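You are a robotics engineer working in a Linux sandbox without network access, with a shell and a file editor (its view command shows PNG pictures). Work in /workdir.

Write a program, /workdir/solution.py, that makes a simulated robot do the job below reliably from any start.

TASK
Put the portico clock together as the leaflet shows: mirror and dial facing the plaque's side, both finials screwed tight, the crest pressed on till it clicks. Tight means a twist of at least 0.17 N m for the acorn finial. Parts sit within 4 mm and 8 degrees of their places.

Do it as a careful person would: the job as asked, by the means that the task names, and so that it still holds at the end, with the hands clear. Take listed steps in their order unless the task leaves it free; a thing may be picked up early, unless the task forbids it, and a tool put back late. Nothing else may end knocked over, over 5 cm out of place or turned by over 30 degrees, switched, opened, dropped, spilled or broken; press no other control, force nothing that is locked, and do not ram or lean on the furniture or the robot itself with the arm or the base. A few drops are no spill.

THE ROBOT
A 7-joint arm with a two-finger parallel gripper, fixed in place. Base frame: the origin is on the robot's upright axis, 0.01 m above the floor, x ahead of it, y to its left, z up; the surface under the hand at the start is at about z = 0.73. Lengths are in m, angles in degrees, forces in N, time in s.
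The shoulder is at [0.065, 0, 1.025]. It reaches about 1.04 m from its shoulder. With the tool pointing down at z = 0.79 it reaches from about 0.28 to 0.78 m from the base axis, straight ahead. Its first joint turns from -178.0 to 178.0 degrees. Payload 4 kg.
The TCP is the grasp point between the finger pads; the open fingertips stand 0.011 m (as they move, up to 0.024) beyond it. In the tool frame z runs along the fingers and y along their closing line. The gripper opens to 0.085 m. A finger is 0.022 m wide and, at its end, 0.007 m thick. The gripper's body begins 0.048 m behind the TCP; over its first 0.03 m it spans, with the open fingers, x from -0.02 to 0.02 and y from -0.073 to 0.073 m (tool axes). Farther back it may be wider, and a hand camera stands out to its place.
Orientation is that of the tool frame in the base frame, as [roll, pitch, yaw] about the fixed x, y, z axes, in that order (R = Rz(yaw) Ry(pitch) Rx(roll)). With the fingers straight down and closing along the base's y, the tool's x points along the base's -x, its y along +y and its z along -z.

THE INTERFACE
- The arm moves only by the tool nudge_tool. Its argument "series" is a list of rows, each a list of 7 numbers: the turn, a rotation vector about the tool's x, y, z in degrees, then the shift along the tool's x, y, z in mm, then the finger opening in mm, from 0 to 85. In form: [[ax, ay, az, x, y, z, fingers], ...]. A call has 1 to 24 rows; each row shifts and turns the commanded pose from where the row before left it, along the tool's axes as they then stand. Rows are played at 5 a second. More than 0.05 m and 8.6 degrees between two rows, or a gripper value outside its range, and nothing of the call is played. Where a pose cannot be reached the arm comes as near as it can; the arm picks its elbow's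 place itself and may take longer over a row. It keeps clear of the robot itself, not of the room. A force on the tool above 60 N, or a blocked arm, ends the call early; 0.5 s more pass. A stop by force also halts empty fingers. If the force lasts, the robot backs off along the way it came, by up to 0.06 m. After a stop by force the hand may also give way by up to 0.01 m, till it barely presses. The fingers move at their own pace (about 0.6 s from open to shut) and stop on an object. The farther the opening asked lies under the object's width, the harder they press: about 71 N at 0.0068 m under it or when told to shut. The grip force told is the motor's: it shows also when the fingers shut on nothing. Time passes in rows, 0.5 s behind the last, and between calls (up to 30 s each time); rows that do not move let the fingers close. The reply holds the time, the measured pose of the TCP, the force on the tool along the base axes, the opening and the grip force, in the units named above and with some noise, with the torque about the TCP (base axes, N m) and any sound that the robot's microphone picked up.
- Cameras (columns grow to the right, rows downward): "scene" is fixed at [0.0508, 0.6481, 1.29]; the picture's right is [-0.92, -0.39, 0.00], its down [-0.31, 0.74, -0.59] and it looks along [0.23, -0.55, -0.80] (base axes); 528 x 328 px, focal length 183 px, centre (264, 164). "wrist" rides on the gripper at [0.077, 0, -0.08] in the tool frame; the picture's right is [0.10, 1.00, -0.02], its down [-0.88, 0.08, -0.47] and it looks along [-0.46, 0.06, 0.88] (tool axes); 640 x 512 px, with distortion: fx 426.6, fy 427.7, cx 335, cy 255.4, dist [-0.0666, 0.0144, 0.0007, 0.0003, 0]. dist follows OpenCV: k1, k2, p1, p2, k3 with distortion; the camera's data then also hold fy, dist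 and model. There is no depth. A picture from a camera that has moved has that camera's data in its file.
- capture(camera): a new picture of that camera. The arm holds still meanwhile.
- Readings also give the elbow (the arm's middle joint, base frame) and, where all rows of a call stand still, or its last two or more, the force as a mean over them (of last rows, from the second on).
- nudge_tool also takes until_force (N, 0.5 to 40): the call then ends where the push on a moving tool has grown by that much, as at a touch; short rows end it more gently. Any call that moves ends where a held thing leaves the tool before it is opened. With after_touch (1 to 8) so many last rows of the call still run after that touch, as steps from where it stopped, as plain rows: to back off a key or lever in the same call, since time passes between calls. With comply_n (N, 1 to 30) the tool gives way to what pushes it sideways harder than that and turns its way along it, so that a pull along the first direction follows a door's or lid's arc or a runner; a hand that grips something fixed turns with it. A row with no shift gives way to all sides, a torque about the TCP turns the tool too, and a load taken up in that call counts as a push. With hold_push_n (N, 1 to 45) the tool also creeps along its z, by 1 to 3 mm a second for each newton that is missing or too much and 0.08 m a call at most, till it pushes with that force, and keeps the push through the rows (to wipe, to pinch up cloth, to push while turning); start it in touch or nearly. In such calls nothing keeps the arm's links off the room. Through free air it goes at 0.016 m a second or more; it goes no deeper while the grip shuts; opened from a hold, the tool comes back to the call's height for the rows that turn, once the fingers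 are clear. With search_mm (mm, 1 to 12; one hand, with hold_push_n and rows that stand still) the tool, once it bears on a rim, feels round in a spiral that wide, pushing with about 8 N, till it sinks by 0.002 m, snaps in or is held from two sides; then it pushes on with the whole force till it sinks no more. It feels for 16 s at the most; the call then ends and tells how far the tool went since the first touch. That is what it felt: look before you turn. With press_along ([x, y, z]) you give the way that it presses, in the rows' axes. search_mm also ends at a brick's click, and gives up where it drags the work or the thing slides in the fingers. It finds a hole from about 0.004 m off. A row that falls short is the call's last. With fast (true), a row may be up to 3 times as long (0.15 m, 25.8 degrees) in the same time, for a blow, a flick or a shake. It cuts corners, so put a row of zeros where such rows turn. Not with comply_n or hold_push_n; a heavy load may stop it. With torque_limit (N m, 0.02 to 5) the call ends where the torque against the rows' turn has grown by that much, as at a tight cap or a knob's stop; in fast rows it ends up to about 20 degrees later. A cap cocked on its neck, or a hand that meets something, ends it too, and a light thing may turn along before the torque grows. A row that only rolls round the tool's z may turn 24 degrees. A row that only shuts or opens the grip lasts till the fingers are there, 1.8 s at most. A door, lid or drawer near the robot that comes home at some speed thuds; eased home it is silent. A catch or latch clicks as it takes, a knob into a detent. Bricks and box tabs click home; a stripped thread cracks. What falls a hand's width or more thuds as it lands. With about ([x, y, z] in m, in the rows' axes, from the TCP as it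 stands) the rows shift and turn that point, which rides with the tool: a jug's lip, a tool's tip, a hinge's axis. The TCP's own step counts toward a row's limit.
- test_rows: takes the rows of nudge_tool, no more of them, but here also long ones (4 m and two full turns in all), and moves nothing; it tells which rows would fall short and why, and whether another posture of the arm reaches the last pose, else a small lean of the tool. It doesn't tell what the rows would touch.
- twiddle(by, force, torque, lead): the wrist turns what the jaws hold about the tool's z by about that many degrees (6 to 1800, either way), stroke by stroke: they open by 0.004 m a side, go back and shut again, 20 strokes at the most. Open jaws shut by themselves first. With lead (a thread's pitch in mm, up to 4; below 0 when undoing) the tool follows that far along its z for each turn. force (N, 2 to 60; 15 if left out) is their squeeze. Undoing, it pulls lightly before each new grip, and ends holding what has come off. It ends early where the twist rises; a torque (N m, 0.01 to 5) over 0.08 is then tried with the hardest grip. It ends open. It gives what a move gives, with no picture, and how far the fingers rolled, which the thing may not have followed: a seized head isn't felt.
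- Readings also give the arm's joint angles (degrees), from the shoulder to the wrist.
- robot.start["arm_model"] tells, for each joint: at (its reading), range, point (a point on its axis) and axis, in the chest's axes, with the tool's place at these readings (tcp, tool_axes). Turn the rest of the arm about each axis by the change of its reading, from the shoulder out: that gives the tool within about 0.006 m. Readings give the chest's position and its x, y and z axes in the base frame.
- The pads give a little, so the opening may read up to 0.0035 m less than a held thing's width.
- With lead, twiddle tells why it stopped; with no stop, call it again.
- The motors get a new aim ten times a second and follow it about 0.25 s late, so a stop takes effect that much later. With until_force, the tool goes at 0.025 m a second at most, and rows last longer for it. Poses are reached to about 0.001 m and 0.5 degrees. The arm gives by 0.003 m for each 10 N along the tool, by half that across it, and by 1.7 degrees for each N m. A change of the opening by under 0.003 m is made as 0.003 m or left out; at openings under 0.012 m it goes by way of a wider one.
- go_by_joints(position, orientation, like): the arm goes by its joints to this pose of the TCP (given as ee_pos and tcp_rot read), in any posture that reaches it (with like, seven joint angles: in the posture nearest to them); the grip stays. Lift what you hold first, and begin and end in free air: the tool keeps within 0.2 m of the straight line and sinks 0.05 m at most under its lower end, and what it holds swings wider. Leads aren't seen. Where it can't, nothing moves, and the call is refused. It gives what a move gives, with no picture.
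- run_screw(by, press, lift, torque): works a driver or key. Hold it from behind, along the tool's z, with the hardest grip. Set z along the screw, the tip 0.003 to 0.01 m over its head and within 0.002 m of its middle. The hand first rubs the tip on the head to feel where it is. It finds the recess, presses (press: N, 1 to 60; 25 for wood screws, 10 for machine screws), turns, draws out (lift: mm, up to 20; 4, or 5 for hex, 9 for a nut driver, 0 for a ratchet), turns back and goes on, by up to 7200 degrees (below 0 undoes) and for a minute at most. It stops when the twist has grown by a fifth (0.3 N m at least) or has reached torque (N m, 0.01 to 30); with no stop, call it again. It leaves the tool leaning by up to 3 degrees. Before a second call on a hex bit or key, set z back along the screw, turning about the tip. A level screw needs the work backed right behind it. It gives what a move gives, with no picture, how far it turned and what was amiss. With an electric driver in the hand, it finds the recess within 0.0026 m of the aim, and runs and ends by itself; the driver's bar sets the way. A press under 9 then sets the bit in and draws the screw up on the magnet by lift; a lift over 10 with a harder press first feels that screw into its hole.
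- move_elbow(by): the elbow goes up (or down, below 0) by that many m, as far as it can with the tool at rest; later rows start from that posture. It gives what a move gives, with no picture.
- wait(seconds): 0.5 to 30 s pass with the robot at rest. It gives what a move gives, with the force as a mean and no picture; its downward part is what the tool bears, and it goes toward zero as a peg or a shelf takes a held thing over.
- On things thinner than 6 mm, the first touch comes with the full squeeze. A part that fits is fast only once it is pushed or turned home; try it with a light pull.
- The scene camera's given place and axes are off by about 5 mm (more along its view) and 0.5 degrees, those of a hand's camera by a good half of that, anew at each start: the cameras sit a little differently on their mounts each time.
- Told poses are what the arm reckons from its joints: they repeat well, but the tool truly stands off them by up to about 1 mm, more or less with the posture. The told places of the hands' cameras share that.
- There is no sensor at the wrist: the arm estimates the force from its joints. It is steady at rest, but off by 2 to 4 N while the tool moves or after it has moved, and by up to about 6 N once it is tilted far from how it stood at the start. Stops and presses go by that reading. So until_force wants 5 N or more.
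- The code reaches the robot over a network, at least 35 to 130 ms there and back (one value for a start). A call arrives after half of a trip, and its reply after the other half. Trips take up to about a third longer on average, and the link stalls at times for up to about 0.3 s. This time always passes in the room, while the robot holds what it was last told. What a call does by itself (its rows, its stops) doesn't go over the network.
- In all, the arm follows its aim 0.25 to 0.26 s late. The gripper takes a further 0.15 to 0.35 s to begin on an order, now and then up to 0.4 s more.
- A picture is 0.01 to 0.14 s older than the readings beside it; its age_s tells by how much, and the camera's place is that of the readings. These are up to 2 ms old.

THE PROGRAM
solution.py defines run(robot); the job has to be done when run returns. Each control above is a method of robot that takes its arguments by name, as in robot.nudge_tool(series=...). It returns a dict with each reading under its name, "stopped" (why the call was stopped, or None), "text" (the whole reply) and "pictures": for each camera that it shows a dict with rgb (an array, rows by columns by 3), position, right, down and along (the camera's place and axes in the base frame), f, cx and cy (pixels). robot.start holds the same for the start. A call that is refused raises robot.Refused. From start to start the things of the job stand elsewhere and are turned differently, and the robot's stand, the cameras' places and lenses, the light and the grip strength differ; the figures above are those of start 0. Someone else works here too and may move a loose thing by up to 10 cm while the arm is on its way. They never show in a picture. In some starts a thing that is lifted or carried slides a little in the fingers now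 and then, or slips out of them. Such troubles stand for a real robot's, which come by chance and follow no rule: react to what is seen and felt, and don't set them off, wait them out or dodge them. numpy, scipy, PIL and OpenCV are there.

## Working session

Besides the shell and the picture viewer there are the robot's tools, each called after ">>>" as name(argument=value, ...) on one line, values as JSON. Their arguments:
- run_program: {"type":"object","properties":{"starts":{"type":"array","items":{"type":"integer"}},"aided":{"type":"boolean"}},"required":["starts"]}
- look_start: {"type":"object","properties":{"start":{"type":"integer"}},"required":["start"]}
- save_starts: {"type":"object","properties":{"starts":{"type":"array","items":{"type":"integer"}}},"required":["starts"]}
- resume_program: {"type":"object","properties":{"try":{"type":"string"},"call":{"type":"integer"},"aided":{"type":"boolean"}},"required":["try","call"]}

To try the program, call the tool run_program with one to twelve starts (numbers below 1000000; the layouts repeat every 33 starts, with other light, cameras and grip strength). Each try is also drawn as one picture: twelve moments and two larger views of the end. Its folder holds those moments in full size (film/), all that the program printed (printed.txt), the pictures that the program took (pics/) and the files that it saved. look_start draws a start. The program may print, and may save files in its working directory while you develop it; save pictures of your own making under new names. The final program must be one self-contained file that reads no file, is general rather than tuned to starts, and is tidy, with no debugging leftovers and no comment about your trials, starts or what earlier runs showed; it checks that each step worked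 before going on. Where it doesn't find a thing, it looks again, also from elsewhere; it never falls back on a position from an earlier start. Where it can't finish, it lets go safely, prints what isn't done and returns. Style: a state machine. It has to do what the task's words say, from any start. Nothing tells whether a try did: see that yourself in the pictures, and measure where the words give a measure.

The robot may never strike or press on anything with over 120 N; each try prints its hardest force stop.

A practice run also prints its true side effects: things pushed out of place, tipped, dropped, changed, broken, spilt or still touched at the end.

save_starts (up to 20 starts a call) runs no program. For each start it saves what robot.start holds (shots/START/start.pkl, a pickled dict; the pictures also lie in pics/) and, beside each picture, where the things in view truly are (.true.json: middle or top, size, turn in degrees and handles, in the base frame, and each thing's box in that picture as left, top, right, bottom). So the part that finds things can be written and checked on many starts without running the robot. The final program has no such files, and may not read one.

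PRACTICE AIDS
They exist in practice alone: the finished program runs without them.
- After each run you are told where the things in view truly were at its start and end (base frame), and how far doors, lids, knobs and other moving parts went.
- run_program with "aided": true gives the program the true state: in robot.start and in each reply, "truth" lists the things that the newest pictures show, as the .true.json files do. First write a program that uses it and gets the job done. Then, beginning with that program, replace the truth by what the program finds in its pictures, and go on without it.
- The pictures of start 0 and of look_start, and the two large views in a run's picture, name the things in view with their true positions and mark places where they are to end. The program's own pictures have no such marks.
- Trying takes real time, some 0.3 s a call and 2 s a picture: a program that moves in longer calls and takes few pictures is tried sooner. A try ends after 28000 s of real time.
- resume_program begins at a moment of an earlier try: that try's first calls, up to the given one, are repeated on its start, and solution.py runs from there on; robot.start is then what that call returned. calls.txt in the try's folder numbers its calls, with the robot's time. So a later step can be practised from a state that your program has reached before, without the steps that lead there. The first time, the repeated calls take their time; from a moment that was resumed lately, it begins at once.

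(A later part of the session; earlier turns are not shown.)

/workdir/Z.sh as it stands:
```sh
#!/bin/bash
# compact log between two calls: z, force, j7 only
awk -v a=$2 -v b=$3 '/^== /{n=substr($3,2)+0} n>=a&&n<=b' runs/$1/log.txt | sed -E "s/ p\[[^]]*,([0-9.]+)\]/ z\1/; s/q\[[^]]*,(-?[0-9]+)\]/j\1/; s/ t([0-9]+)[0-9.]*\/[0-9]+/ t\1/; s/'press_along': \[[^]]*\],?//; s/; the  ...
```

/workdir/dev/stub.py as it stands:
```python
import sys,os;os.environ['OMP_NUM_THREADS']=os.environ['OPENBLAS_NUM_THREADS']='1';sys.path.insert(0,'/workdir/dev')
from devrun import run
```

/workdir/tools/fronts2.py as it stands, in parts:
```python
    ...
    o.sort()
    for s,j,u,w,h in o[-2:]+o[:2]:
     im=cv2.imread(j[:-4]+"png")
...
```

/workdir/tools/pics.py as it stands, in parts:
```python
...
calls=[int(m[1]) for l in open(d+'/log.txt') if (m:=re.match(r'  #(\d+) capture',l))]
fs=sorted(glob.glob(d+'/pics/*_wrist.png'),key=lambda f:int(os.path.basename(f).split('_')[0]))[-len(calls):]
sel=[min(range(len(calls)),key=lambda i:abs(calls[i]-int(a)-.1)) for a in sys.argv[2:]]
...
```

View /workdir/view/a.png

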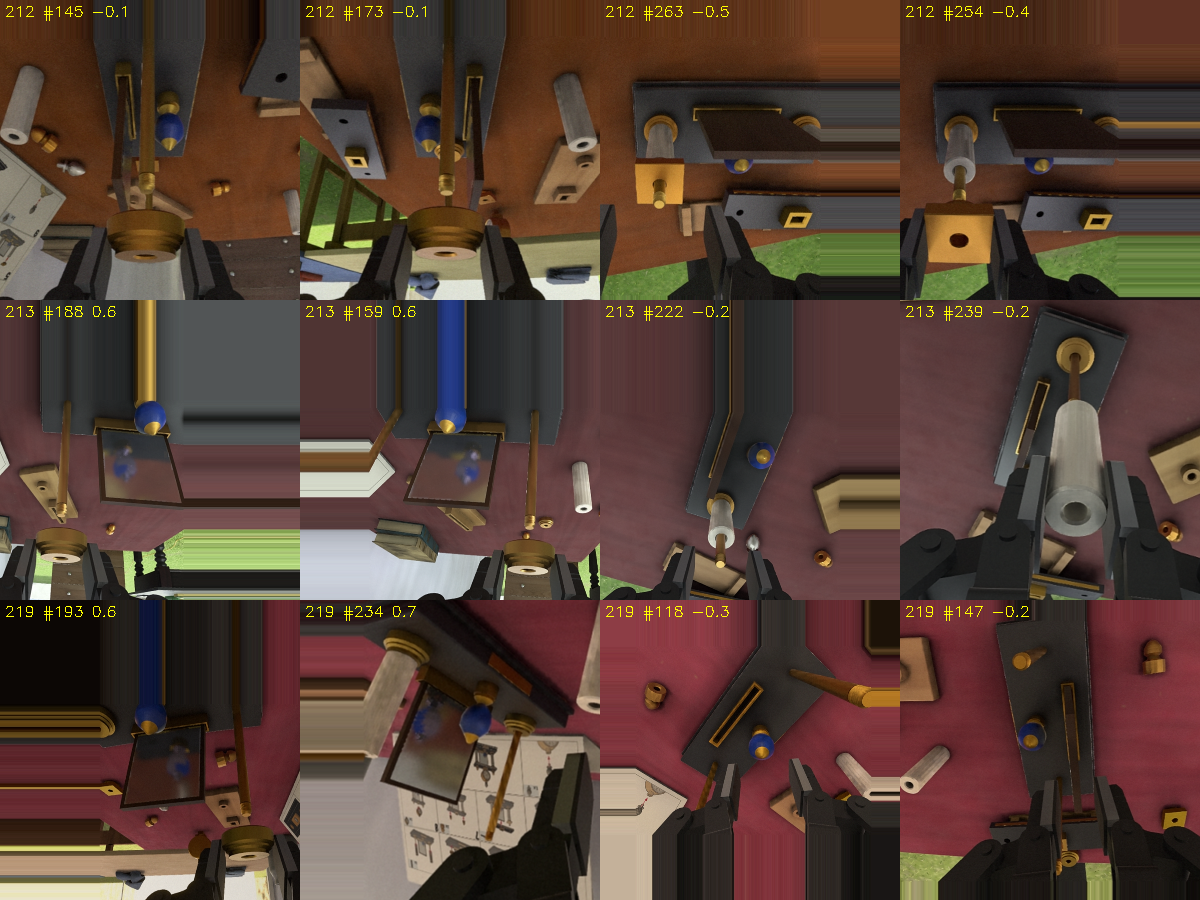

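>>> run_program(starts=[222,223,224,225,226,227,228,229,263,231,232], aided=false)

```text
start 222: the program ran to its end; ended at 1561 s after 577 calls; force stops 0; side effects: none; picture: runs/038_start222/film.png
truly, at the start (base frame, m): clock plinth middle [0.513, 0.346, 0.818], turned -162.0 degrees; round column base middle [0.257, 0.435, 0.745], turned -47.0 degrees; alabaster column middle [0.205, 0.492, 0.776], turned -48.0 degrees; square capital middle [0.328, 0.408, 0.745], turned 55.0 degrees; round column base middle [0.646, 0.001, 0.745], turned 97.0 degrees; alabaster column middle [0.509, 0.131, 0.776], turned 98.0 degrees; square capital middle [0.574, 0.144, 0.745], turned -166.0 degrees; clock bridge middle [0.367, 0.243, 0.764], turned -57.0 degrees; clock mirror middle [0.338, 0.596, 0.805], turned 125.0 degrees; blue urn middle [0.171, 0.55, 0.765], turned -72.0 degrees; clock drum middle [0.663, -0.093, 0.789], turned -42.0 degrees; acorn finial middle [0.257, 0.589, 0.747], turned -17.0 degrees; acorn finial middle [0.742, 0.003, 0.747], turned 24.0 degrees; pine cone crest middle [0.706, 0.074, 0.747], turned 3.0 degrees; bridge rest middle [0.38, 0.245, 0.744], turned -48.0 degrees
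truly, at the end (base frame, m): clock plinth middle [0.511, 0.343, 0.818], turned -153.0 degrees; round column base middle [0.577, 0.377, 0.776], turned 68.0 degrees; alabaster column middle [0.445, 0.31, 0.822], turned -63.0 degrees; round column base middle [0.445, 0.31, 0.776], turned 125.0 degrees; alabaster column middle [0.578, 0.376, 0.822], turned 121.0 degrees; clock bridge middle [0.512, 0.343, 0.89], turned 27.0 degrees; clock mirror middle [0.52, 0.325, 0.821], turned -153.0 degrees; blue urn middle [0.503, 0.359, 0.797], turned 93.0 degrees; clock drum middle [0.511, 0.343, 0.943], turned -154.0 degrees; acorn finial middle [0.445, 0.31, 0.907], turned 153.0 degrees; acorn finial middle [0.577, 0.376, 0.907], turned -114.0 degrees; pine cone crest middle [0.511, 0.343, 1.005], turned 131.0 degrees; bridge rest middle [0.38, 0.246, 0.744], turned -48.0 degrees
CARRY: the part slipped out of the fingers
LIFT: the part slipped out of the fingers
LIFT: the part slipped out of the fingers
The clock is put together.

start 223: the program ran to its end; ended at 1431 s after 479 calls; force stops 0; side effects: none; picture: runs/038_start223/film.png
truly, at the start (base frame, m): clock plinth middle [0.51, 0.351, 0.815], turned 26.0 degrees; alabaster column middle [0.247, 0.416, 0.775], turned 20.0 degrees; round column base middle [0.525, -0.036, 0.745], turned -6.0 degrees; alabaster column middle [0.529, 0.112, 0.775], turned 99.0 degrees; square capital middle [0.792, 0.117, 0.745], turned 2.0 degrees; clock bridge middle [0.373, 0.198, 0.765], turned -32.0 degrees; clock mirror middle [0.38, 0.614, 0.803], turned 108.0 degrees; blue urn middle [0.42, 0.477, 0.764], turned 118.0 degrees; clock drum middle [0.701, 0.231, 0.754], turned 152.0 degrees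; acorn finial middle [0.543, 0.048, 0.748], turned -118.0 degrees; pine cone crest middle [0.431, 0.074, 0.747], turned 18.0 degrees; movement holder middle [0.614, 0.132, 0.752], turned -74.0 degrees; bridge rest middle [0.374, 0.219, 0.745], turned -51.0 degrees
truly, at the end (base frame, m): clock plinth middle [0.509, 0.351, 0.815], turned 26.0 degrees; alabaster column middle [0.445, 0.32, 0.82], turned -5.0 degrees; alabaster column middle [0.572, 0.382, 0.82], turned 125.0 degrees; clock bridge middle [0.509, 0.351, 0.884], turned -154.0 degrees; clock mirror middle [0.5, 0.368, 0.818], turned 26.0 degrees; blue urn middle [0.516, 0.336, 0.795], turned -49.0 degrees; clock drum middle [0.509, 0.351, 0.935], turned 26.0 degrees; acorn finial middle [0.572, 0.382, 0.901], turned 166.0 degrees; acorn finial middle [0.445, 0.32, 0.901], turned 171.0 degrees; pine cone crest middle [0.509, 0.351, 0.995], turned 131.0 degrees; bridge rest middle [0.373, 0.219, 0.745], turned -51.0 degrees
The clock is put together.

start 224: the program ran to its end; ended at 1623 s after 599 calls; force stops 0; side effects: none; picture: runs/038_start224/film.png
truly, at the start (base frame, m): clock plinth middle [0.303, 0.502, 0.828], turned -68.0 degrees; round column base middle [0.533, 0.218, 0.756], turned 9.0 degrees; alabaster column middle [0.099, 0.731, 0.787], turned -71.0 degrees; square capital middle [0.338, 0.335, 0.756], turned 94.0 degrees; round column base middle [-0.083, 0.588, 0.756], turned 63.0 degrees; alabaster column middle [0.322, 0.231, 0.787], turned -129.0 degrees; square capital middle [0.014, 0.567, 0.756], turned 119.0 degrees; clock bridge middle [0.209, 0.373, 0.775], turned -17.0 degrees; clock mirror middle [0.073, 0.686, 0.815],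 turned 140.0 degrees; blue urn middle [0.033, 0.545, 0.776], turned -121.0 degrees; clock drum middle [0.447, 0.294, 0.8], turned -49.0 degrees; acorn finial middle [0.27, 0.672, 0.759], turned -121.0 degrees; acorn finial middle [0.593, 0.595, 0.759], turned -67.0 degrees; pine cone crest middle [0.416, 0.175, 0.759], turned -23.0 degrees; bridge rest middle [0.209, 0.373, 0.756], turned -17.0 degrees; movement holder middle [0.563, 0.436, 0.763], turned -84.0 degrees
truly, at the end (base frame, m): clock plinth middle [0.302, 0.503, 0.828], turned -69.0 degrees; round column base middle [0.329, 0.436, 0.787], turned 22.0 degrees; round column base middle [0.276, 0.571, 0.787], turned 67.0 degrees; clock bridge middle [0.303, 0.504, 0.898], turned -69.0 degrees; clock mirror middle [0.321, 0.511, 0.83], turned -69.0 degrees; clock drum middle [0.303, 0.504, 0.949], turned -69.0 degrees; acorn finial middle [0.276, 0.57, 0.915], turned 150.0 degrees; acorn finial middle [0.329, 0.436, 0.915], turned 124.0 degrees; pine cone crest middle [0.303, 0.504, 1.011], turned 142.0 degrees; bridge rest middle [0.209, 0.373, 0.756], turned -17.0 degrees
The clock is put together.

start 225: the program ran to its end; ended at 1665 s after 560 calls; force stops 0; side effects: none; picture: runs/038_start225/film.png
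truly, at the start (base frame, m): clock plinth middle [0.343, 0.502, 0.825], turned -52.0 degrees; round column base middle [0.044, 0.576, 0.75], turned 132.0 degrees; alabaster column middle [0.384, 0.649, 0.782], turned 127.0 degrees; square capital middle [0.186, 0.582, 0.75], turned -153.0 degrees; round column base middle [0.442, 0.587, 0.75], turned -39.0 degrees; alabaster column middle [0.638, 0.212, 0.782], turned -105.0 degrees; square capital middle [0.52, 0.322, 0.75], turned 116.0 degrees; clock bridge middle [0.437, 0.321, 0.756], turned -128.0 degrees; clock mirror middle [0.091, 0.736, 0.812], turned 161.0 degrees; blue urn middle [0.057, 0.672, 0.771], turned 146.0 degrees; clock drum middle [0.51, 0.555, 0.795], turned 41.0 degrees; acorn finial middle [0.316, 0.69, 0.753], turned -22.0 degrees; acorn finial middle [0.564, 0.186, 0.753], turned 21.0 degrees; pine cone crest middle [0.533, 0.122, 0.753], turned -33.0 degrees; bridge rest middle [0.267, 0.376, 0.749], turned -55.0 degrees; mirror holder middle [0.153, 0.729, 0.76], turned -22.0 degrees
truly, at the end (base frame, m): clock plinth middle [0.363, 0.414, 0.825], turned -46.0 degrees; clock bridge middle [0.363, 0.414, 0.898], turned -46.0 degrees; clock mirror middle [0.378, 0.429, 0.828], turned -46.0 degrees; blue urn middle [0.35, 0.402, 0.803], turned 18.0 degrees; clock drum middle [0.363, 0.414, 0.952], turned -46.0 degrees; acorn finial middle [0.311, 0.468, 0.916], turned -141.0 degrees; acorn finial middle [0.415, 0.36, 0.916], turned -1.0 degrees; pine cone crest middle [0.363, 0.414, 1.016], turned 148.0 degrees; bridge rest middle [0.267, 0.376, 0.749], turned -55.0 degrees
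PICK: the fingers didn't close on the base as planned
The clock is put together.

start 226: the program ran to its end; ended at 1376 s after 499 calls; force stops 0; side effects: none; picture: runs/038_start226/film.png
truly, at the start (base frame, m): clock plinth middle [0.357, 0.445, 0.814], turned 138.0 degrees; round column base middle [0.223, 0.543, 0.744], turned 155.0 degrees; alabaster column middle [0.059, 0.616, 0.774], turned 111.0 degrees; square capital middle [0.454, 0.31, 0.744], turned 36.0 degrees; round column base middle [0.561, 0.378, 0.744], turned 87.0 degrees; alabaster column middle [0.765, 0.229, 0.774], turned -177.0 degrees; square capital middle [0.061, 0.56, 0.744], turned 41.0 degrees; clock bridge middle [0.199, 0.395, 0.764], turned -178.0 degrees; clock mirror middle [0.664, 0.478, 0.802], turned 143.0 degrees; blue urn middle [0.011, 0.495, 0.763], turned -83.0 degrees; clock drum middle [0.111, 0.704, 0.801], turned 145.0 degrees; acorn finial middle [0.515, 0.506, 0.746], turned 20.0 degrees; acorn finial middle [0.317, 0.294, 0.746], turned -36.0 degrees; pine cone crest middle [0.337, 0.678, 0.746], turned -17.0 degrees; bridge rest middle [0.225, 0.401, 0.744], turned -20.0 degrees
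truly, at the end (base frame, m): clock plinth middle [0.356, 0.442, 0.814], turned 136.0 degrees; alabaster column middle [0.305, 0.492, 0.818], turned 85.0 degrees; alabaster column middle [0.407, 0.394, 0.818], turned -20.0 degrees; clock bridge middle [0.356, 0.442, 0.883], turned 136.0 degrees; clock mirror middle [0.343, 0.429, 0.817], turned 136.0 degrees; clock drum middle [0.356, 0.442, 0.933], turned 136.0 degrees; acorn finial middle [0.305, 0.491, 0.899], turned -82.0 degrees; acorn finial middle [0.407, 0.393, 0.899], turned -109.0 degrees; pine cone crest middle [0.356, 0.442, 0.994], turned 151.0 degrees; bridge rest middle [0.225, 0.401, 0.744], turned -20.0 degrees
The clock is put together.

start 227: the program ran to its end; ended at 1474 s after 490 calls; force stops 0; side effects: none; picture: runs/038_start227/film.png
truly, at the start (base frame, m): clock plinth middle [0.563, 0.323, 0.814], turned 115.0 degrees; alabaster column middle [0.243, 0.459, 0.774], turned 67.0 degrees; round column base middle [0.642, 0.156, 0.744], turned -123.0 degrees; alabaster column middle [0.673, -0.091, 0.774], turned 33.0 degrees; square capital middle [0.58, -0.079, 0.744], turned 132.0 degrees; clock bridge middle [0.449, 0.298, 0.761], turned 123.0 degrees; clock mirror middle [0.415, 0.522, 0.802], turned -59.0 degrees; clock drum middle [0.772, 0.128, 0.787], turned -36.0 degrees; acorn finial middle [0.34, 0.422, 0.747], turned -76.0 degrees; acorn finial middle [0.445, 0.074, 0.747], turned 122.0 degrees; pine cone crest middle [0.557, -0.01, 0.747], turned 61.0 degrees; bridge rest middle [0.462, 0.214, 0.744], turned -66.0 degrees; mirror holder middle [0.448, 0.516, 0.754], turned -48.0 degrees; leaflet middle [0.725, 0.529, 0.864], turned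 -52.0 degrees; movement holder middle [0.614, 0.029, 0.751], turned -26.0 degrees
truly, at the end (base frame, m): clock plinth middle [0.563, 0.324, 0.814], turned 115.0 degrees; round column base middle [0.533, 0.388, 0.774], turned 153.0 degrees; alabaster column middle [0.533, 0.388, 0.819], turned 38.0 degrees; round column base middle [0.593, 0.26, 0.774], turned -99.0 degrees; alabaster column middle [0.593, 0.26, 0.819], turned 45.0 degrees; clock bridge middle [0.563, 0.323, 0.884], turned -65.0 degrees; clock mirror middle [0.543, 0.314, 0.817], turned 115.0 degrees; clock drum middle [0.563, 0.323, 0.934], turned 115.0 degrees; acorn finial middle [0.533, 0.388, 0.9], turned 46.0 degrees; acorn finial middle [0.593, 0.259, 0.9], turned 128.0 degrees; pine cone crest middle [0.563, 0.323, 0.995], turned 29.0 degrees; bridge rest middle [0.462, 0.214, 0.744], turned -66.0 degrees; leaflet middle [0.725, 0.529, 0.864], turned -52.0 degrees
The clock is put together.

start 228: the program ran to its end; ended at 1802 s after 731 calls; force stops 0; side effects: none; picture: runs/038_start228/film.png
truly, at the start (base frame, m): clock plinth middle [0.378, 0.548, 0.822], turned 134.0 degrees; round column base middle [0.227, 0.512, 0.745], turned 75.0 degrees; alabaster column middle [0.064, 0.5, 0.777], turned 143.0 degrees; square capital middle [0.399, 0.402, 0.745], turned 137.0 degrees; round column base middle [-0.059, 0.601, 0.745], turned -51.0 degrees; alabaster column middle [0.29, 0.418, 0.777], turned 123.0 degrees; square capital middle [0.353, 0.248, 0.745], turned 164.0 degrees; clock bridge middle [0.206, 0.333, 0.763], turned 179.0 degrees; clock mirror middle [0.093, 0.662, 0.808], turned 167.0 degrees; blue urn middle [0.09, 0.443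, 0.766], turned 50.0 degrees; clock drum middle [0.646, 0.266, 0.808], turned 165.0 degrees; acorn finial middle [0.223, 0.701, 0.747], turned -37.0 degrees; acorn finial middle [0.483, 0.203, 0.747], turned -78.0 degrees; pine cone crest middle [0.666, 0.41, 0.747], turned 110.0 degrees; movement holder middle [0.574, 0.324, 0.752], turned -23.0 degrees; bridge rest middle [0.244, 0.326, 0.743], turned -24.0 degrees
truly, at the end (base frame, m): clock plinth middle [0.379, 0.549, 0.822], turned 134.0 degrees; round column base middle [0.325, 0.605, 0.777], turned 90.0 degrees; alabaster column middle [0.325, 0.604, 0.827], turned 111.0 degrees; round column base middle [0.433, 0.493, 0.777], turned 62.0 degrees; alabaster column middle [0.434, 0.493, 0.827], turned 136.0 degrees; clock bridge middle [0.378, 0.549, 0.898], turned 134.0 degrees; clock mirror middle [0.364, 0.533, 0.825], turned 134.0 degrees; clock drum middle [0.378, 0.549, 0.953], turned 135.0 degrees; acorn finial middle [0.324, 0.605, 0.916], turned 42.0 degrees; acorn finial middle [0.434, 0.493, 0.916], turned -107.0 degrees; pine cone crest middle [0.378, 0.549, 1.02], turned 149.0 degrees; leaflet middle [0.445, 0.756, 0.879], turned -33.0 degrees
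PICK: the capital isn't where it was seen
CARRY: the part slipped out of the fingers
CARRY: the part slipped out of the fingers
CARRY: the part slipped out of the fingers
CARRY: the clock isn't where it stood
CARRY: the clock isn't where it stood
The clock is put together.

start 229: the program ran to its end; ended at 1533 s after 500 calls; force stops 0; side effects: none; picture: runs/038_start229/film.png
truly, at the start (base frame, m): clock plinth middle [0.419, 0.349, 0.815], turned -64.0 degrees; round column base middle [0.079, 0.517, 0.743], turned 23.0 degrees; alabaster column middle [0.311, 0.462, 0.773], turned -166.0 degrees; square capital middle [0.406, 0.701, 0.743], turned 174.0 degrees; round column base middle [0.499, 0.166, 0.743], turned 93.0 degrees; alabaster column middle [0.666, 0.251, 0.773], turned 24.0 degrees; square capital middle [0.535, 0.073, 0.743], turned 98.0 degrees; clock bridge middle [0.313, 0.284, 0.762], turned -67.0 degrees; clock mirror middle [0.26, 0.653, 0.802], turned 133.0 degrees; blue urn middle [0.181, 0.536, 0.762], turned 168.0 degrees; clock drum middle [0.579, 0.348, 0.786], turned 1.0 degrees; acorn finial middle [0.137, 0.438, 0.745], turned -6.0 degrees; acorn finial middle [0.525, 0.01, 0.745], turned -167.0 degrees; bridge rest middle [0.307, 0.291, 0.742], turned -60.0 degrees
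truly, at the end (base frame, m): clock plinth middle [0.427, 0.354, 0.815], turned -80.0 degrees; round column base middle [0.414, 0.426, 0.773], turned -49.0 degrees; alabaster column middle [0.414, 0.426, 0.819], turned 128.0 degrees; round column base middle [0.44, 0.282, 0.773], turned 63.0 degrees; alabaster column middle [0.44, 0.282, 0.819], turned 27.0 degrees; clock bridge middle [0.427, 0.355, 0.886], turned -80.0 degrees; clock mirror middle [0.446, 0.358, 0.817], turned -80.0 degrees; blue urn middle [0.409, 0.351, 0.794], turned 153.0 degrees; clock drum middle [0.427, 0.354, 0.938], turned -79.0 degrees; acorn finial middle [0.414, 0.425, 0.903], turned 53.0 degrees; acorn finial middle [0.44, 0.282, 0.903], turned -63.0 degrees; pine cone crest middle [0.427, 0.354, 0.999], turned -140.0 degrees; leaflet middle [0.667, 0.519, 0.875], turned -58.0 degrees; bridge rest middle [0.307, 0.291, 0.742], turned -60.0 degrees
PICK: the base isn't where it was seen
The clock is put together.

start 263: the program ran to its end; ended at 1761 s after 610 calls; force stops 0; side effects: none; picture: runs/038_start263/film.png
truly, at the start (base frame, m): clock plinth middle [0.529, 0.489, 0.815], turned -41.0 degrees; round column base middle [0.313, 0.434, 0.742], turned -143.0 degrees; alabaster column middle [0.515, 0.703, 0.773], turned -160.0 degrees; square capital middle [0.239, 0.584, 0.742], turned 37.0 degrees; round column base middle [0.771, 0.23, 0.742], turned -15.0 degrees; alabaster column middle [0.648, 0.182, 0.773], turned 49.0 degrees; square capital middle [0.675, 0.238, 0.742], turned -36.0 degrees; clock bridge middle [0.509, 0.374, 0.747], turned 139.0 degrees; clock mirror middle [0.316, 0.727, 0.802], turned 142.0 degrees;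 blue urn middle [0.227, 0.637, 0.762], turned -59.0 degrees; clock drum middle [0.757, 0.45, 0.786], turned 31.0 degrees; acorn finial middle [0.168, 0.7, 0.745], turned -28.0 degrees; acorn finial middle [0.608, 0.136, 0.745], turned 68.0 degrees; pine cone crest middle [0.641, 0.257, 0.744], turned 17.0 degrees
truly, at the end (base frame, m): clock plinth middle [0.461, 0.442, 0.815], turned -22.0 degrees; clock bridge middle [0.461, 0.442, 0.887], turned -22.0 degrees; clock drum middle [0.461, 0.442, 0.94], turned -22.0 degrees; acorn finial middle [0.393, 0.469, 0.904], turned 42.0 degrees; acorn finial middle [0.53, 0.415, 0.904], turned -76.0 degrees; pine cone crest middle [0.461, 0.442, 1.002], turned 12.0 degrees; bridge rest middle [0.442, 0.321, 0.741], turned -65.0 degrees
CARRY: the part slipped out of the fingers
CARRY: the part slipped out of the fingers
CARRY: the part slipped out of the fingers
The clock is put together.

start 231: the program ran to its end; ended at 1581 s after 605 calls; force stops 0; side effects: none; picture: runs/038_start231/film.png
truly, at the start (base frame, m): clock plinth middle [0.515, 0.468, 0.816], turned 76.0 degrees; round column base middle [0.641, 0.152, 0.739], turned -48.0 degrees; alabaster column middle [0.249, 0.506, 0.771], turned -134.0 degrees; square capital middle [0.182, 0.446, 0.739], turned -29.0 degrees; round column base middle [0.342, 0.433, 0.739], turned -30.0 degrees; alabaster column middle [0.418, 0.285, 0.771], turned 84.0 degrees; square capital middle [0.137, 0.561, 0.739], turned 41.0 degrees; clock bridge middle [0.269, 0.327, 0.756], turned -56.0 degrees; clock mirror middle [0.192, 0.602, 0.802], turned 151.0 degrees; blue urn middle [0.36, 0.622, 0.76], turned 169.0 degrees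; clock drum middle [0.719, 0.161, 0.785], turned 123.0 degrees; acorn finial middle [0.22, 0.726, 0.741], turned 98.0 degrees; acorn finial middle [0.567, 0.241, 0.741], turned -93.0 degrees; pine cone crest middle [0.405, 0.361, 0.741], turned 44.0 degrees; mirror holder middle [0.227, 0.596, 0.749], turned -31.0 degrees; bridge rest middle [0.291, 0.325, 0.738], turned -9.0 degrees
truly, at the end (base frame, m): clock plinth middle [0.513, 0.431, 0.816], turned 81.0 degrees; round column base middle [0.5, 0.354, 0.771], turned -70.0 degrees; alabaster column middle [0.525, 0.508, 0.821], turned -171.0 degrees; round column base middle [0.525, 0.508, 0.771], turned 118.0 degrees; alabaster column middle [0.5, 0.354, 0.821], turned 137.0 degrees; clock bridge middle [0.512, 0.432, 0.892], turned 81.0 degrees; clock mirror middle [0.489, 0.435, 0.819], turned 81.0 degrees; clock drum middle [0.512, 0.432, 0.947], turned 81.0 degrees; acorn finial middle [0.525, 0.508, 0.91], turned -33.0 degrees; acorn finial middle [0.5, 0.354, 0.91], turned 154.0 degrees; pine cone crest middle [0.512, 0.432, 1.013], turned 126.0 degrees
PICK: the arm stopped: stopped in row 20: the arm was blocked (arm near the robot's body); the commanded pose is now the measured one
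The clock is put together.

start 232: the program ran to its end; ended at 1323 s after 478 calls; force stops 0; side effects: none; picture: runs/038_start232/film.png
truly, at the start (base frame, m): clock plinth middle [0.56, 0.252, 0.812], turned -29.0 degrees; round column base middle [0.684, 0.009, 0.742], turned -5.0 degrees; alabaster column middle [0.377, 0.343, 0.772], turned -57.0 degrees; square capital middle [0.814, 0.168, 0.742], turned 63.0 degrees; round column base middle [0.323, 0.326, 0.742], turned 94.0 degrees; alabaster column middle [0.656, -0.093, 0.772], turned -78.0 degrees; square capital middle [0.326, 0.498, 0.742], turned -131.0 degrees; clock bridge middle [0.435, 0.188, 0.761], turned -64.0 degrees; clock mirror middle [0.472, 0.575, 0.8], turned 129.0 degrees; blue urn middle [0.675, 0.324, 0.761], turned 18.0 degrees; clock drum middle [0.872, 0.034, 0.785], turned 101.0 degrees; acorn finial middle [0.28, 0.454, 0.745], turned -2.0 degrees; acorn finial middle [0.626, -0.009, 0.745], turned -124.0 degrees; pine cone crest middle [0.635, 0.388, 0.745], turned 147.0 degrees; bridge rest middle [0.417, 0.217, 0.742], turned -50.0 degrees; movement holder middle [0.75, 0.075, 0.749], turned -31.0 degrees
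truly, at the end (base frame, m): clock plinth middle [0.561, 0.252, 0.812], turned -28.0 degrees; alabaster column middle [0.499, 0.286, 0.817], turned -62.0 degrees; round column base middle [0.499, 0.285, 0.772], turned 68.0 degrees; clock bridge middle [0.562, 0.252, 0.881], turned 152.0 degrees; clock drum middle [0.562, 0.252, 0.931], turned -28.0 degrees; acorn finial middle [0.499, 0.285, 0.897], turned -87.0 degrees; acorn finial middle [0.623, 0.219, 0.897], turned -129.0 degrees; pine cone crest middle [0.562, 0.252, 0.991], turned 107.0 degrees; bridge rest middle [0.417, 0.217, 0.742], turned -50.0 degrees
The clock is put together.
```

```bash
cd /workdir; cd tools; sed -e 's/o\[-2:\]+o\[:2\]/o[-1:]+o[:1]/' -e 's/<i<.62/<i<1.1/' -e 's/\.27\*len/.33*len/' fronts2.py > fronts3.py; python3 fronts3.py 038_start224:.302,.503,.828,-69 038_start226:.356,.442,.814,136 038_start227:.563,.324,.814,115 038_start228:.379,.549,.822,134 038_start263:.461,.442,.815,-22 038_start231:.513,.431,.816,81 038_start232:.561,.252,.812,-28 038_start225:.363,.414,.825,-46; grep -l "robot's body" ../runs/*/log.txt ../runs/*/printed.txt 2>/dev/null; ls ../runs/036_start198 | grep -v st_ 
```

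```text
../runs/007_start3/log.txt
../runs/025_start162/log.txt
../runs/026_start153/log.txt
../runs/026_start158/log.txt
../runs/033_start191/log.txt
../runs/035_start195/log.txt
../runs/036_start198/log.txt
../runs/038_start231/printed.txt
calls.txt
film
film.png
final.pk
log.txt
pics
printed.txt
solution.py
views.pk
```

View /workdir/view/a.png

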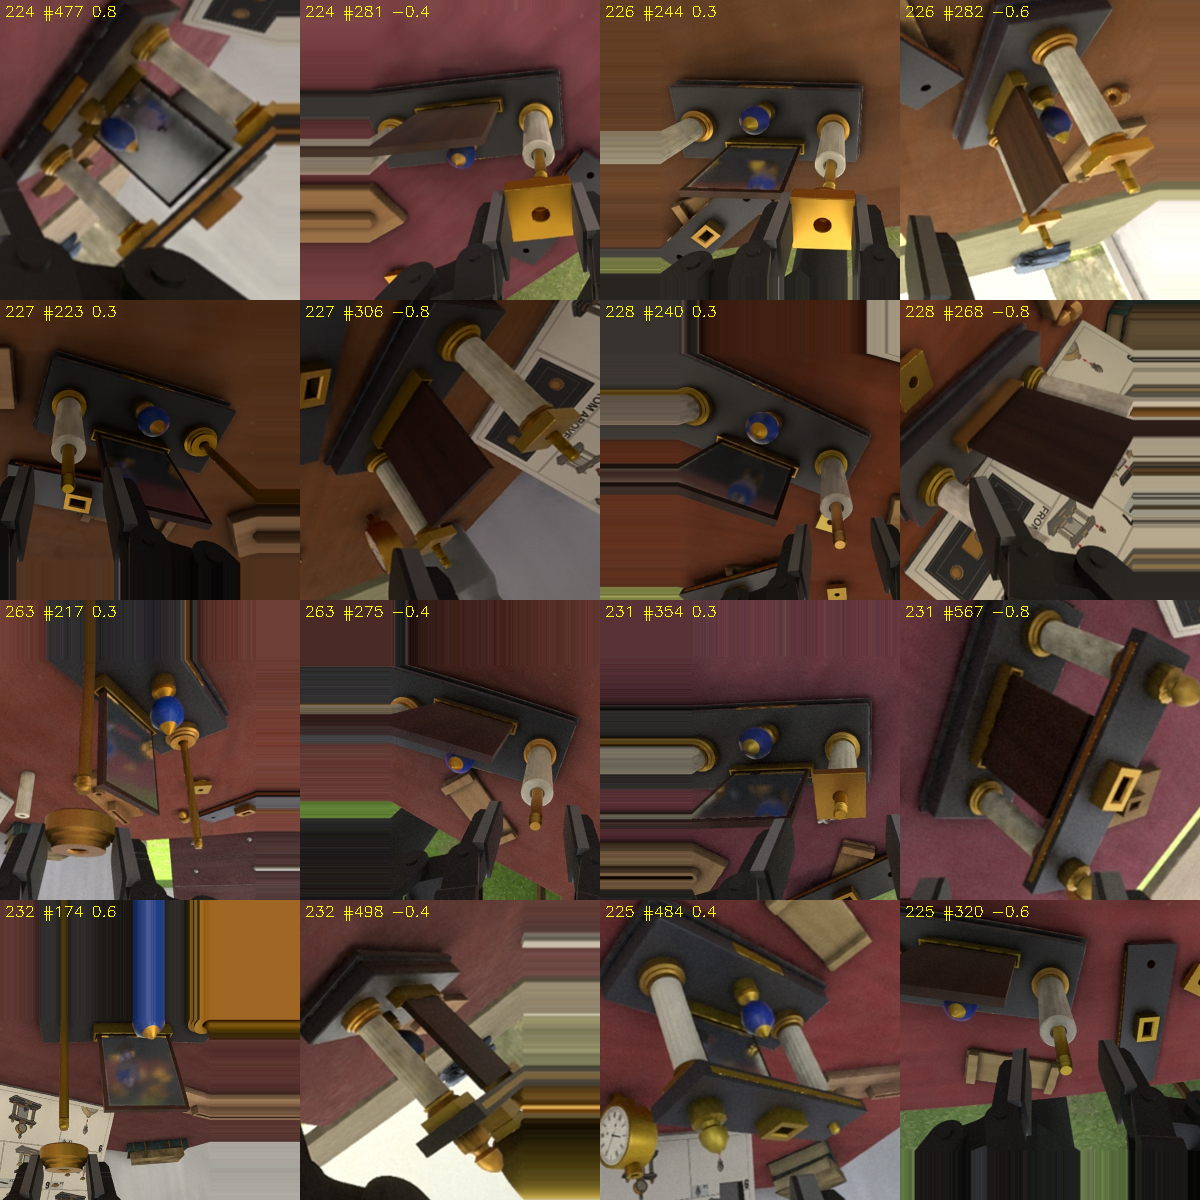

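```bash
cd /workdir/runs; for r in 025_start162 026_start153 026_start158 033_start191 035_start195 036_start198; do echo "== $r $(grep -c "robot's body" $r/log.txt)"; grep -m1 -B2 -A2 "robot's body" $r/log.txt | cut -c1-420; done; sed -n 156,215p ../dev/m50_route.py
```

```text
== 025_start162 31
  #319 nudge5  t721.1/1250 p[-0.1323,0.5441,0.8683] F[-3.3,-0.6,0.4] M-0.04 w37.9/0 q[110,45,2,72,-2,63,-32] 
  #320 capture v84
  #321 nudge13  t727.0/1254 p[-0.1732,0.524,0.8357] F[-0.9,-0.9,2.3] M-0.1 w37.9/0 q[108,76,-67,52,80,111,-25] out of reach,approached as far as the arm can: row 12 (row 12: the arm would meet the robot's body; short by 0.008 m and 7.0 degrees)
  REFUSED go_by_joints it found no way there; nothing moved
  REFUSED go_by_joints it found no way there; nothing moved
== 026_start153 1
== RELEASE @396 cpu165 rss325
  #397 nudge2  t990.6/1813 p[0.0725,0.53,0.7745] F[-0.17,-0.84,0.92] M0.07 w37.2/0 q[109,66,-8,73,53,81,-146] 
  #398 nudge4  t992.1/1814 p[0.0395,0.532,0.7995] F[-1.9,-2.2,0.8] M0.15 w37.2/0 q[109,66,-15,69,56,88,-146] stops so far: 1 | stopped in row 4: the arm was blocked (arm near the robot's body); the commanded pose is now the measured one
== CHOOSE @398 cpu165 rss325
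PLAN finial ('finial', True, 12, 23, [1.7, 12.0, 0.0, 0.1, 0.9])
== 026_start158 3
== RELEASE @327 cpu182 rss304
  #328 nudge2  t738.3/1016 p[-0.0491,0.497,0.7726] F[-1.65,-0.06,-0.76] M0.31 w36.0/0 q[108,77,-45,73,81,108,-160] 
  #329 nudge4  t739.7/1016 p[-0.0817,0.4909,0.7926] F[-2.1,0.4,-2.1] M-0.04 w36.0/0 q[108,81,-56,70,87,118,-160] out of reach,approached as far as the arm can: row 4 (row 4: the arm would meet the robot's body; short by 0.011 m and 0.0 degrees)
== CHOOSE @329 cpu182 rss304
PLAN finial ('finial', True, 12, 22, [1.7, 12.0, 0.0, 0.1, 0.9])
== 033_start191 1
== RELEASE @332 cpu287 rss326
  #333 nudge2  t828.5/1537 p[-0.067,0.5159,0.7729] F[-0.9,0.34,0.13] M-0.17 w36.1/0 q[109,80,-47,68,85,109,-156] 
  #334 nudge4  t829.2/1537 p[-0.067,0.5159,0.773] F[-0.9,0.4,-0.1] M-0.2 w36.1/0 q[109,80,-47,68,85,109,-156] stops so far: 1 | stopped in row 1: the arm was blocked (arm near the robot's body); the commanded pose is now the measured one
== CHOOSE @334 cpu287 rss326
PLAN finial ('finial', True, 12, 22, [1.7, 12.0, 0.0, 0.1, 0.9])
== 035_start195 4
  #313 nudge8  t710.8/1280 p[-0.0833,0.5283,0.8641] F[-1.9,0.8,0.3] M-0.04 w38.0/0 q[105,42,0,80,0,58,-30] 
  #314 capture v85
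  #315 nudge11  t716.3/1284 p[-0.1423,0.5255,0.8408] F[0.0,0.5,1.5] M0.1 w38.0/0 q[108,73,-58,55,76,110,-21] out of reach,approached as far as the arm can: row 11 (row 11: the arm would meet the robot's body; short by 0.004 m and 3.0 degrees)
  REFUSED go_by_joints it found no way there; nothing moved
  REFUSED go_by_joints it found no way there; nothing moved
== 036_start198 1
  #444 nudge1  t1099.4/1776 p[-0.0413,0.5396,0.8671] F[-1.4,-0.1,-1.1] M-0.28 w38.0/0 q[98,32,-4,103,7,25,-128] 
  #445 capture v127
  #446 nudge22  t1106.5/1780 p[-0.1109,0.5532,0.8331] F[1.0,0.9,-0.1] M-0.36 w38.0/0 q[108,71,-46,50,67,104,-77] out of reach,approached as far as the arm can: row 22 (row 22: the arm would meet the robot's body; short by 0.004 m and 3.0 degrees)
  REFUSED go_by_joints it found no way there; nothing moved
  REFUSED go_by_joints it found no way there; nothing moved
                    break
        log("route margin", round(least / MM - 2)) if least < GOOD_MARGIN and best else None  #DEV
        return best

    def drive(self, legs, obstacles, load):
        """Go along the legs. Rows leave the posture to the arm, so a swing is planned anew from the one it took."""
        arm, (up, across, down), step = self.arm, legs, (45 if load is None else 28) * MM
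        posture, (goal, last_posture) = down[0][1], down[-1]

        def follow(path):
            reached = arm.follow(path, step)
            if arm.stop:
                raise Obstruction(f"the arm stopped: {arm.stop}")
            return gap(arm.aim, path[-1])[0] < (5 if reached else 2) * MM

        flips = min(abs(q[5]) for _, q in across) < 15 and abs(posture - across[0][1])[4] > 30
        arrived = follow([up[-1][0]] + ([] if flips else self.thinned([T for T, _ in across], step)))
        if flips or not arrived or abs(arm.joints - posture).max() > 35:
            for _ in range(3):
                legs = self.plan(goal, obstacles, load, last_posture)
                if legs is None:
                    raise Obstruction("no clear way leads on")
                up, _, down = legs
                if len(up) == 1:
                    break
                follow([up[-1][0]])
            self.swing(*down[0], step)
        if len(down) > 1:
            arm.move([goal], step=step)

    def swing(self, T, posture, step):
        """Go by the joints, in stages that end with the wrist bent. A stage that is refused is halved."""
        arm = self.arm
        _, *stations, end = self.arc((arm.aim, arm.joints), (T, posture))
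        stations = [(station, q) for station, q in stations if abs(q[5]) > 8] + [end]
        count = len(stations)
        while count:
            count = min(count, max(1, sum(abs(q - arm.joints)[:6].max() < 55 for _, q in stations)))
            try:
                arm.swing(*stations[count - 1])
                del stations[:count]
                count = len(stations)
            except Refusal:
                count //= 2
        if stations:
            arm.move(self.thinned([arm.aim] + [station for station, _ in stations], step), step=step)

    @staticmethod
    def thinned(poses, step):
        """As few of the poses as give rows of at most one step."""
        kept = [poses[0]]
        for T, following in itertools.pairwise(poses[1:]):
            distance, angle = gap(kept[-1], following)
            if distance > step - MM or angle > 8.3:
                kept.append(T)
        return kept[1:] + poses[-1:]
```

```bash
cd /workdir/tools; cat pics.py; ls ../runs/037_start215/pics | grep png | sed 's/_wrist.png//' | tr '\n' ' ' | cut -c1-420
```

```text
"""pics.py RUN call call ... : montage of the captures at those calls"""
from off import *
r=sys.argv[1];d=f'/workdir/runs/{r}'
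calls=[int(m[1]) for l in open(d+'/log.txt') if (m:=re.match(r'  #(\d+) capture',l))]
fs=sorted(glob.glob(d+'/pics/*_wrist.png'),key=lambda f:int(os.path.basename(f).split('_')[0]))[-len(calls):]
sel=[min(range(len(calls)),key=lambda i:abs(calls[i]-int(a)-.1)) for a in sys.argv[2:]]
mont([fs[i] for i in sel],'/workdir/view/a.png',min(len(sel),3),.6 if len(sel)>2 else .9,[calls[i] for i in sel])
000_scene.png 000 004 006 009 011 013 016 020 023 025 029 031 033 036 038 041 043 046 048 051 055 059 062 066 069 071 074 078 085 093 097 103 107 109 112 114 116 121 130 138 145 148 152 157 161 170 172 176 179 183 185 187 191 193 196 200 203 205 208 211 215 219 221 223 225 230 233 235 239 241 245 249 251 253 256 258 260 263 266 268 271 273 275 277 279 281 283 285 287 291 296 299 301 305 309 312 320 322 327 329 331 33
```

```bash
cd /workdir/tools; cat > pm.py <<'E'
import sys,glob,os,cv2,numpy as np
# pm.py RUN first last step : small montage of the program's wrist pictures by file number
r,a,b,s=sys.argv[1],*map(int,sys.argv[2:5])
fs=[f for f in sorted(glob.glob(f'/workdir/runs/{r}/pics/*_wrist.png')) if a<=int(os.path.basename(f)[:3])<=b][::s]
T=[cv2.putText(cv2.resize(cv2.imread(f),(240,192),interpolation=cv2.INTER_AREA),os.path.basename(f)[:3],(3,15),0,.5,(0,255,255),1) for f in fs]
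T+=[0*T[0]]*(-len(T)%6);cv2.imwrite('/workdir/view/a.png',np.vstack([np.hstack(T[i:i+6]) for i in range(0,len(T),6)]))
E
python3 pm.py 037_start215 138 235 1
```

```text
(no output)
```

View /workdir/view/a.png

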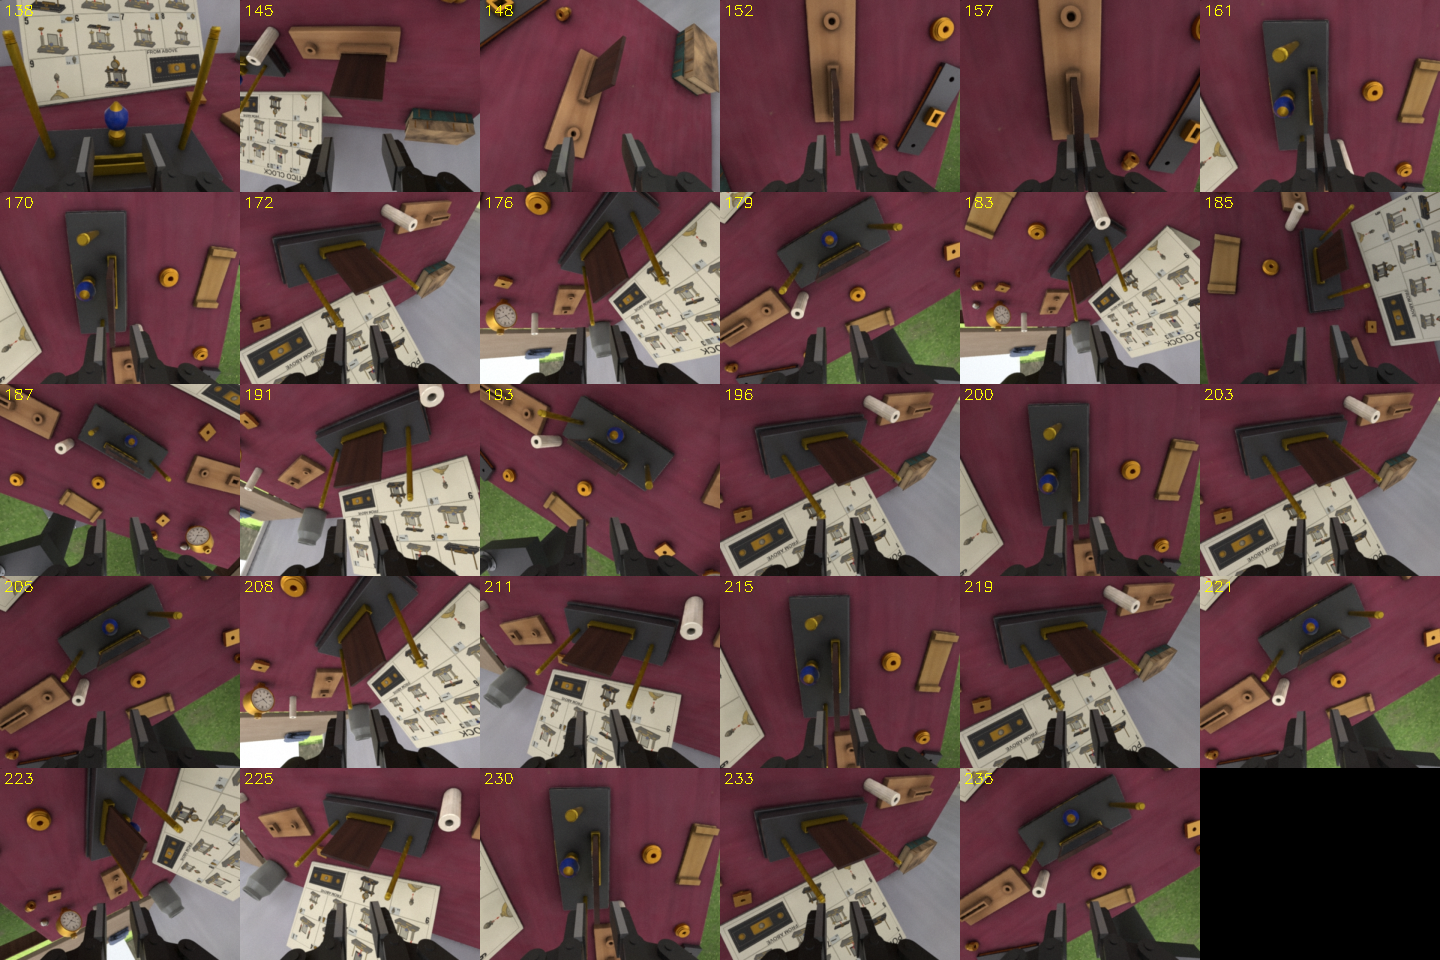

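```bash
cd /workdir; cp dev/stub.py solution.py; echo 420 > limit.txt; ./Z.sh 036_start198 456 484 200; cat dev/m34_fit.py | sed -n 12,91p
```

```text
== LIFT @462
  #463 nudge7 {uf: 20} t1139 z0.7898 F[-0.1,0.9,-0.5] M-0.15 w24.4/51 j84 
== CARRY @463
stopover [110, 79, 74, 77, 78, 81, 78]
  #464 nudge24  t1149 z0.8388 F[-1.7,0.7,-0.1] M-0.17 w24.4/50 j49 
  #465 nudge4  t1151 z0.8384 F[-1.2,0.2,-1.0] M-0.11 w24.4/50 j44 
  #466 nudge22  t1156 z0.9826 F[-0.5,1.1,-0.6] M-0.18 w24.4/50 j5 
  #467 nudge2  t1157 z0.9422 F[-0.7,0.8,0.2] M-0.19 w24.4/49 j7 
slip 0.1 0.67 | [-0.2,-0.1,-0.2,-0.0,0.1,0.0] 0.67 was 0.62
   truth finial [-0.9, 0.3, 1.1] tilt 0.2 0 yaw 170.5 -8.0 
clock 0.24 [-0.6,2.7,-0.0,0.0,0.0,-2.0]
TROUBLE CARRY the clock isn't where it stood
== RECOVER @468
  #469 nudge2  t1158 z0.9426 F[-0.81,0.74,-0.34] M-0.19 w24.4/50 j7 
== LIFT @469
  #470 nudge1 {uf: 20} t1159 z0.9425 F[-0.82,0.72,-0.36] M-0.19 w24.4/50 j7 
== CARRY @470
  #471 nudge3  t1160 z0.983 F[-1.0,0.0,-1.4] M-0.2 w24.4/50 j6 
  #472 nudge2  t1161 z0.9426 F[-1.4,0.7,-0.3] M-0.2 w24.4/50 j6 
slip 0.1 0.66 | [-0.2,-0.2,-0.3,0.1,-0.1,-0.0] 0.67 was 0.67
   truth finial [-0.6, 0.1, 0.5] tilt 0.2 0 yaw 170.6 -8.0 
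clock 0.24 [-0.6,2.5,0.0,0.0,0.0,-2.3]
TROUBLE CARRY the clock isn't where it stood
== RECOVER @473
  #474 nudge2  t1163 z0.9425 F[-1.62,0.86,-0.93] M-0.19 w24.4/50 j6 
== LIFT @474
  #475 nudge1 {uf: 20} t1163 z0.9426 F[-1.62,0.86,-0.92] M-0.19 w24.4/49 j6 
== FIND_CLOCK @475
  #476 nudge8  t1166 z1.0721 F[-0.2,0.4,-0.8] M-0.13 w24.4/50 j35 
slip 0.0 0.6 | [0.0,-0.2,-0.5,0.3,-0.1,0.1] 0.61 was 0.66
  #478 nudge24  t1171 z1.0171 F[-2.1,0.9,0.3] M-0.33 w24.4/50 j-24 
slip -0.0 0.65 | [-0.1,0.2,-0.1,0.2,0.2,0.1] 0.66 was 0.6
  #480 nudge24  t1177 z0.9404 F[1.0,-0.7,-2.0] M-0.08 w24.4/50 j20 
  #481 nudge23  t1182 z1.0115 F[0.5,1.7,-0.2] M-0.22 w24.4/50 j64 
slip -0.0 0.59 | [0.7,-0.1,-0.2,0.0,0.2,0.0] 0.6 was 0.65
clock 0.62 [-0.4,8.5,0.0,0.0,0.0,-0.8]
   truth plinth [-0.8, -0.1, 1.0] tilt 0.0 0 yaw 79.7 80.0 
== CARRY @482
  #483 nudge21  t1193 z0.9427 F[-0.3,0.8,0.1] M-0.13 w24.4/50 j2 
slip 0.1 0.67 | [-0.1,-0.1,-0.1,0.1,-0.1,-0.0] 0.67 was 0.59
   truth finial [-1.2, 0.1, 1.6] tilt 0.2 0 yaw 170.0 -9.0 
clock 0.7 [-0.3,0.1,0.0,0.0,0.0,0.1]
   truth plinth [-0.9, -0.4, 1.0] tilt 0.0 0 yaw 79.8 80.0 
== INSERT @484
  #485 nudge4 {uf: 8} t1195 z0.9357 F[-0.6,0.3,-0.6] M-0.12 w24.4/50 j2 
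  #486 nudge2 {uf: 8} t1196 z0.9332 F[-0.7,1.5,-0.4] M-0.09 w24.4/50 j3 
  #487 nudge11 {uf: 6} t1198 z0.9264 F[-1.8,1.3,0.2] M-0.16 w24.4/50 j3 stopped in row 8: the force on the tool changed by as much as was asked; the commanded pose now lies on the row's line,as far al
BLOCKED at -2.1 aside 0.8


class Outline:
    """A thing's edges in one view, and the picture's edges found across them."""

    def __init__(self, thing, view, others, reach):
        self.view = view
        per_pixel = norm(view.eye - thing.middle) / view.camera.focal[0]
        points, directions = thing.shape.edges(thing.local(view.eye), 4 * per_pixel)
        seen = in_sight(thing.placed(points), view, others)
        self.points, directions = points[seen], directions[seen]
        self.pixels = view.project(thing.placed(self.points))
        along = unit(view.project(thing.placed(self.points + 0.1 * MM * directions)) - self.pixels)
        self.normals = along[:, ::-1] * [1, -1]
        if seen.any():
            self.find_edges(along, reach)

    def find_edges(self, along, reach):
        steps = np.arange(-reach - 2, reach + 3.0)
        lines = self.pixels[:, None] + steps[:, None] * self.normals[:, None]
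        image = np.float32(self.view.rgb)
        profile = np.mean([sample(image, lines + t * along[:, None]) for t in (-1.5, -0.5, 0.5, 1.5)], 0)
        change = norm(profile[:, 2:] - profile[:, :-2])
        before, here, after = change[:, :-2], change[:, 1:-1], change[:, 2:]
        self.offsets = steps[2:-2] + 0.5 * (before - after) / np.minimum(before - 2 * here + after, -1e-3)
        contrast = here / (norm(profile[:, 2:-2]) + 60)
        self.strength = np.clip((contrast - 0.03) / 0.12, 0, 1.5) * ((here >= before) & (here > after))

    def shifts(self, thing):
        return ((self.view.project(thing.placed(self.points)) - self.pixels) * self.normals).sum(1)

    def match(self, thing, tolerance):
        """Pair each point with the picture's likeliest edge; return how well each is borne out."""
        nearness = np.exp(-0.5 * ((self.offsets - self.shifts(thing)[:, None]) / tolerance) ** 2)
        best = np.arange(len(nearness)), (self.strength * nearness).argmax(1)
        self.target, strength = self.offsets[best], np.minimum(self.strength[best], 1)
        self.weight = np.sqrt(strength) * (nearness[best] > 0.02)
        return strength * nearness[best]

    def misses(self, thing):
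        return (self.shifts(thing) - self.target) * self.weight


def outlines(thing, views, others, reach):
    found = [Outline(thing, view, others, reach) for view in views]
    return [outline for outline in found if len(outline.points)]


def varied(thing, x, axes=np.eye(3)):
    """The thing shifted by x[:3], turned by x[3:6] about its middle and grown by x[6]."""
    pivot = pose(axes, thing.middle)
    return replace(thing, pose=pivot @ small_motion(x) @ inv(pivot) @ thing.pose, scale=thing.scale * (1 + x[6]))


def fit(thing, views, others, spread, reach=8, axes=np.eye(3)):
    """Move the thing till its edges lie on the pictures'; also tell which share of them does."""
    found = []
    for span in (reach, reach // 2, 3) if reach > 7 else (reach, 3):
        found = outlines(thing, views, others, span)
        if not found:
            return thing, 0.0
        for tolerance in (span / 2, span / 3, span / 4):
            for outline in found:
                outline.match(thing, tolerance)

            def misses(x, start=thing):
                moved = varied(start, x, axes)
                return np.concatenate([outline.misses(moved) for outline in found])

            thing = varied(thing, solve(misses, spread, 1.5 * tolerance, rounds=2), axes)
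    return thing, float(np.concatenate([outline.match(thing, 0.8) for outline in found]).mean())


def refit(thing, view, others, shift, turn=0):
    """Correct a resting thing's place by one picture, which tells nothing along the line of sight."""
    fitted, support = fit(thing, [view], others, [shift, shift, 0, 0, 0, turn, 0])
    sight = unit(thing.middle - view.eye)
    return fitted.moved(pose(None, (thing.middle - fitted.middle) @ sight * sight)), support
```

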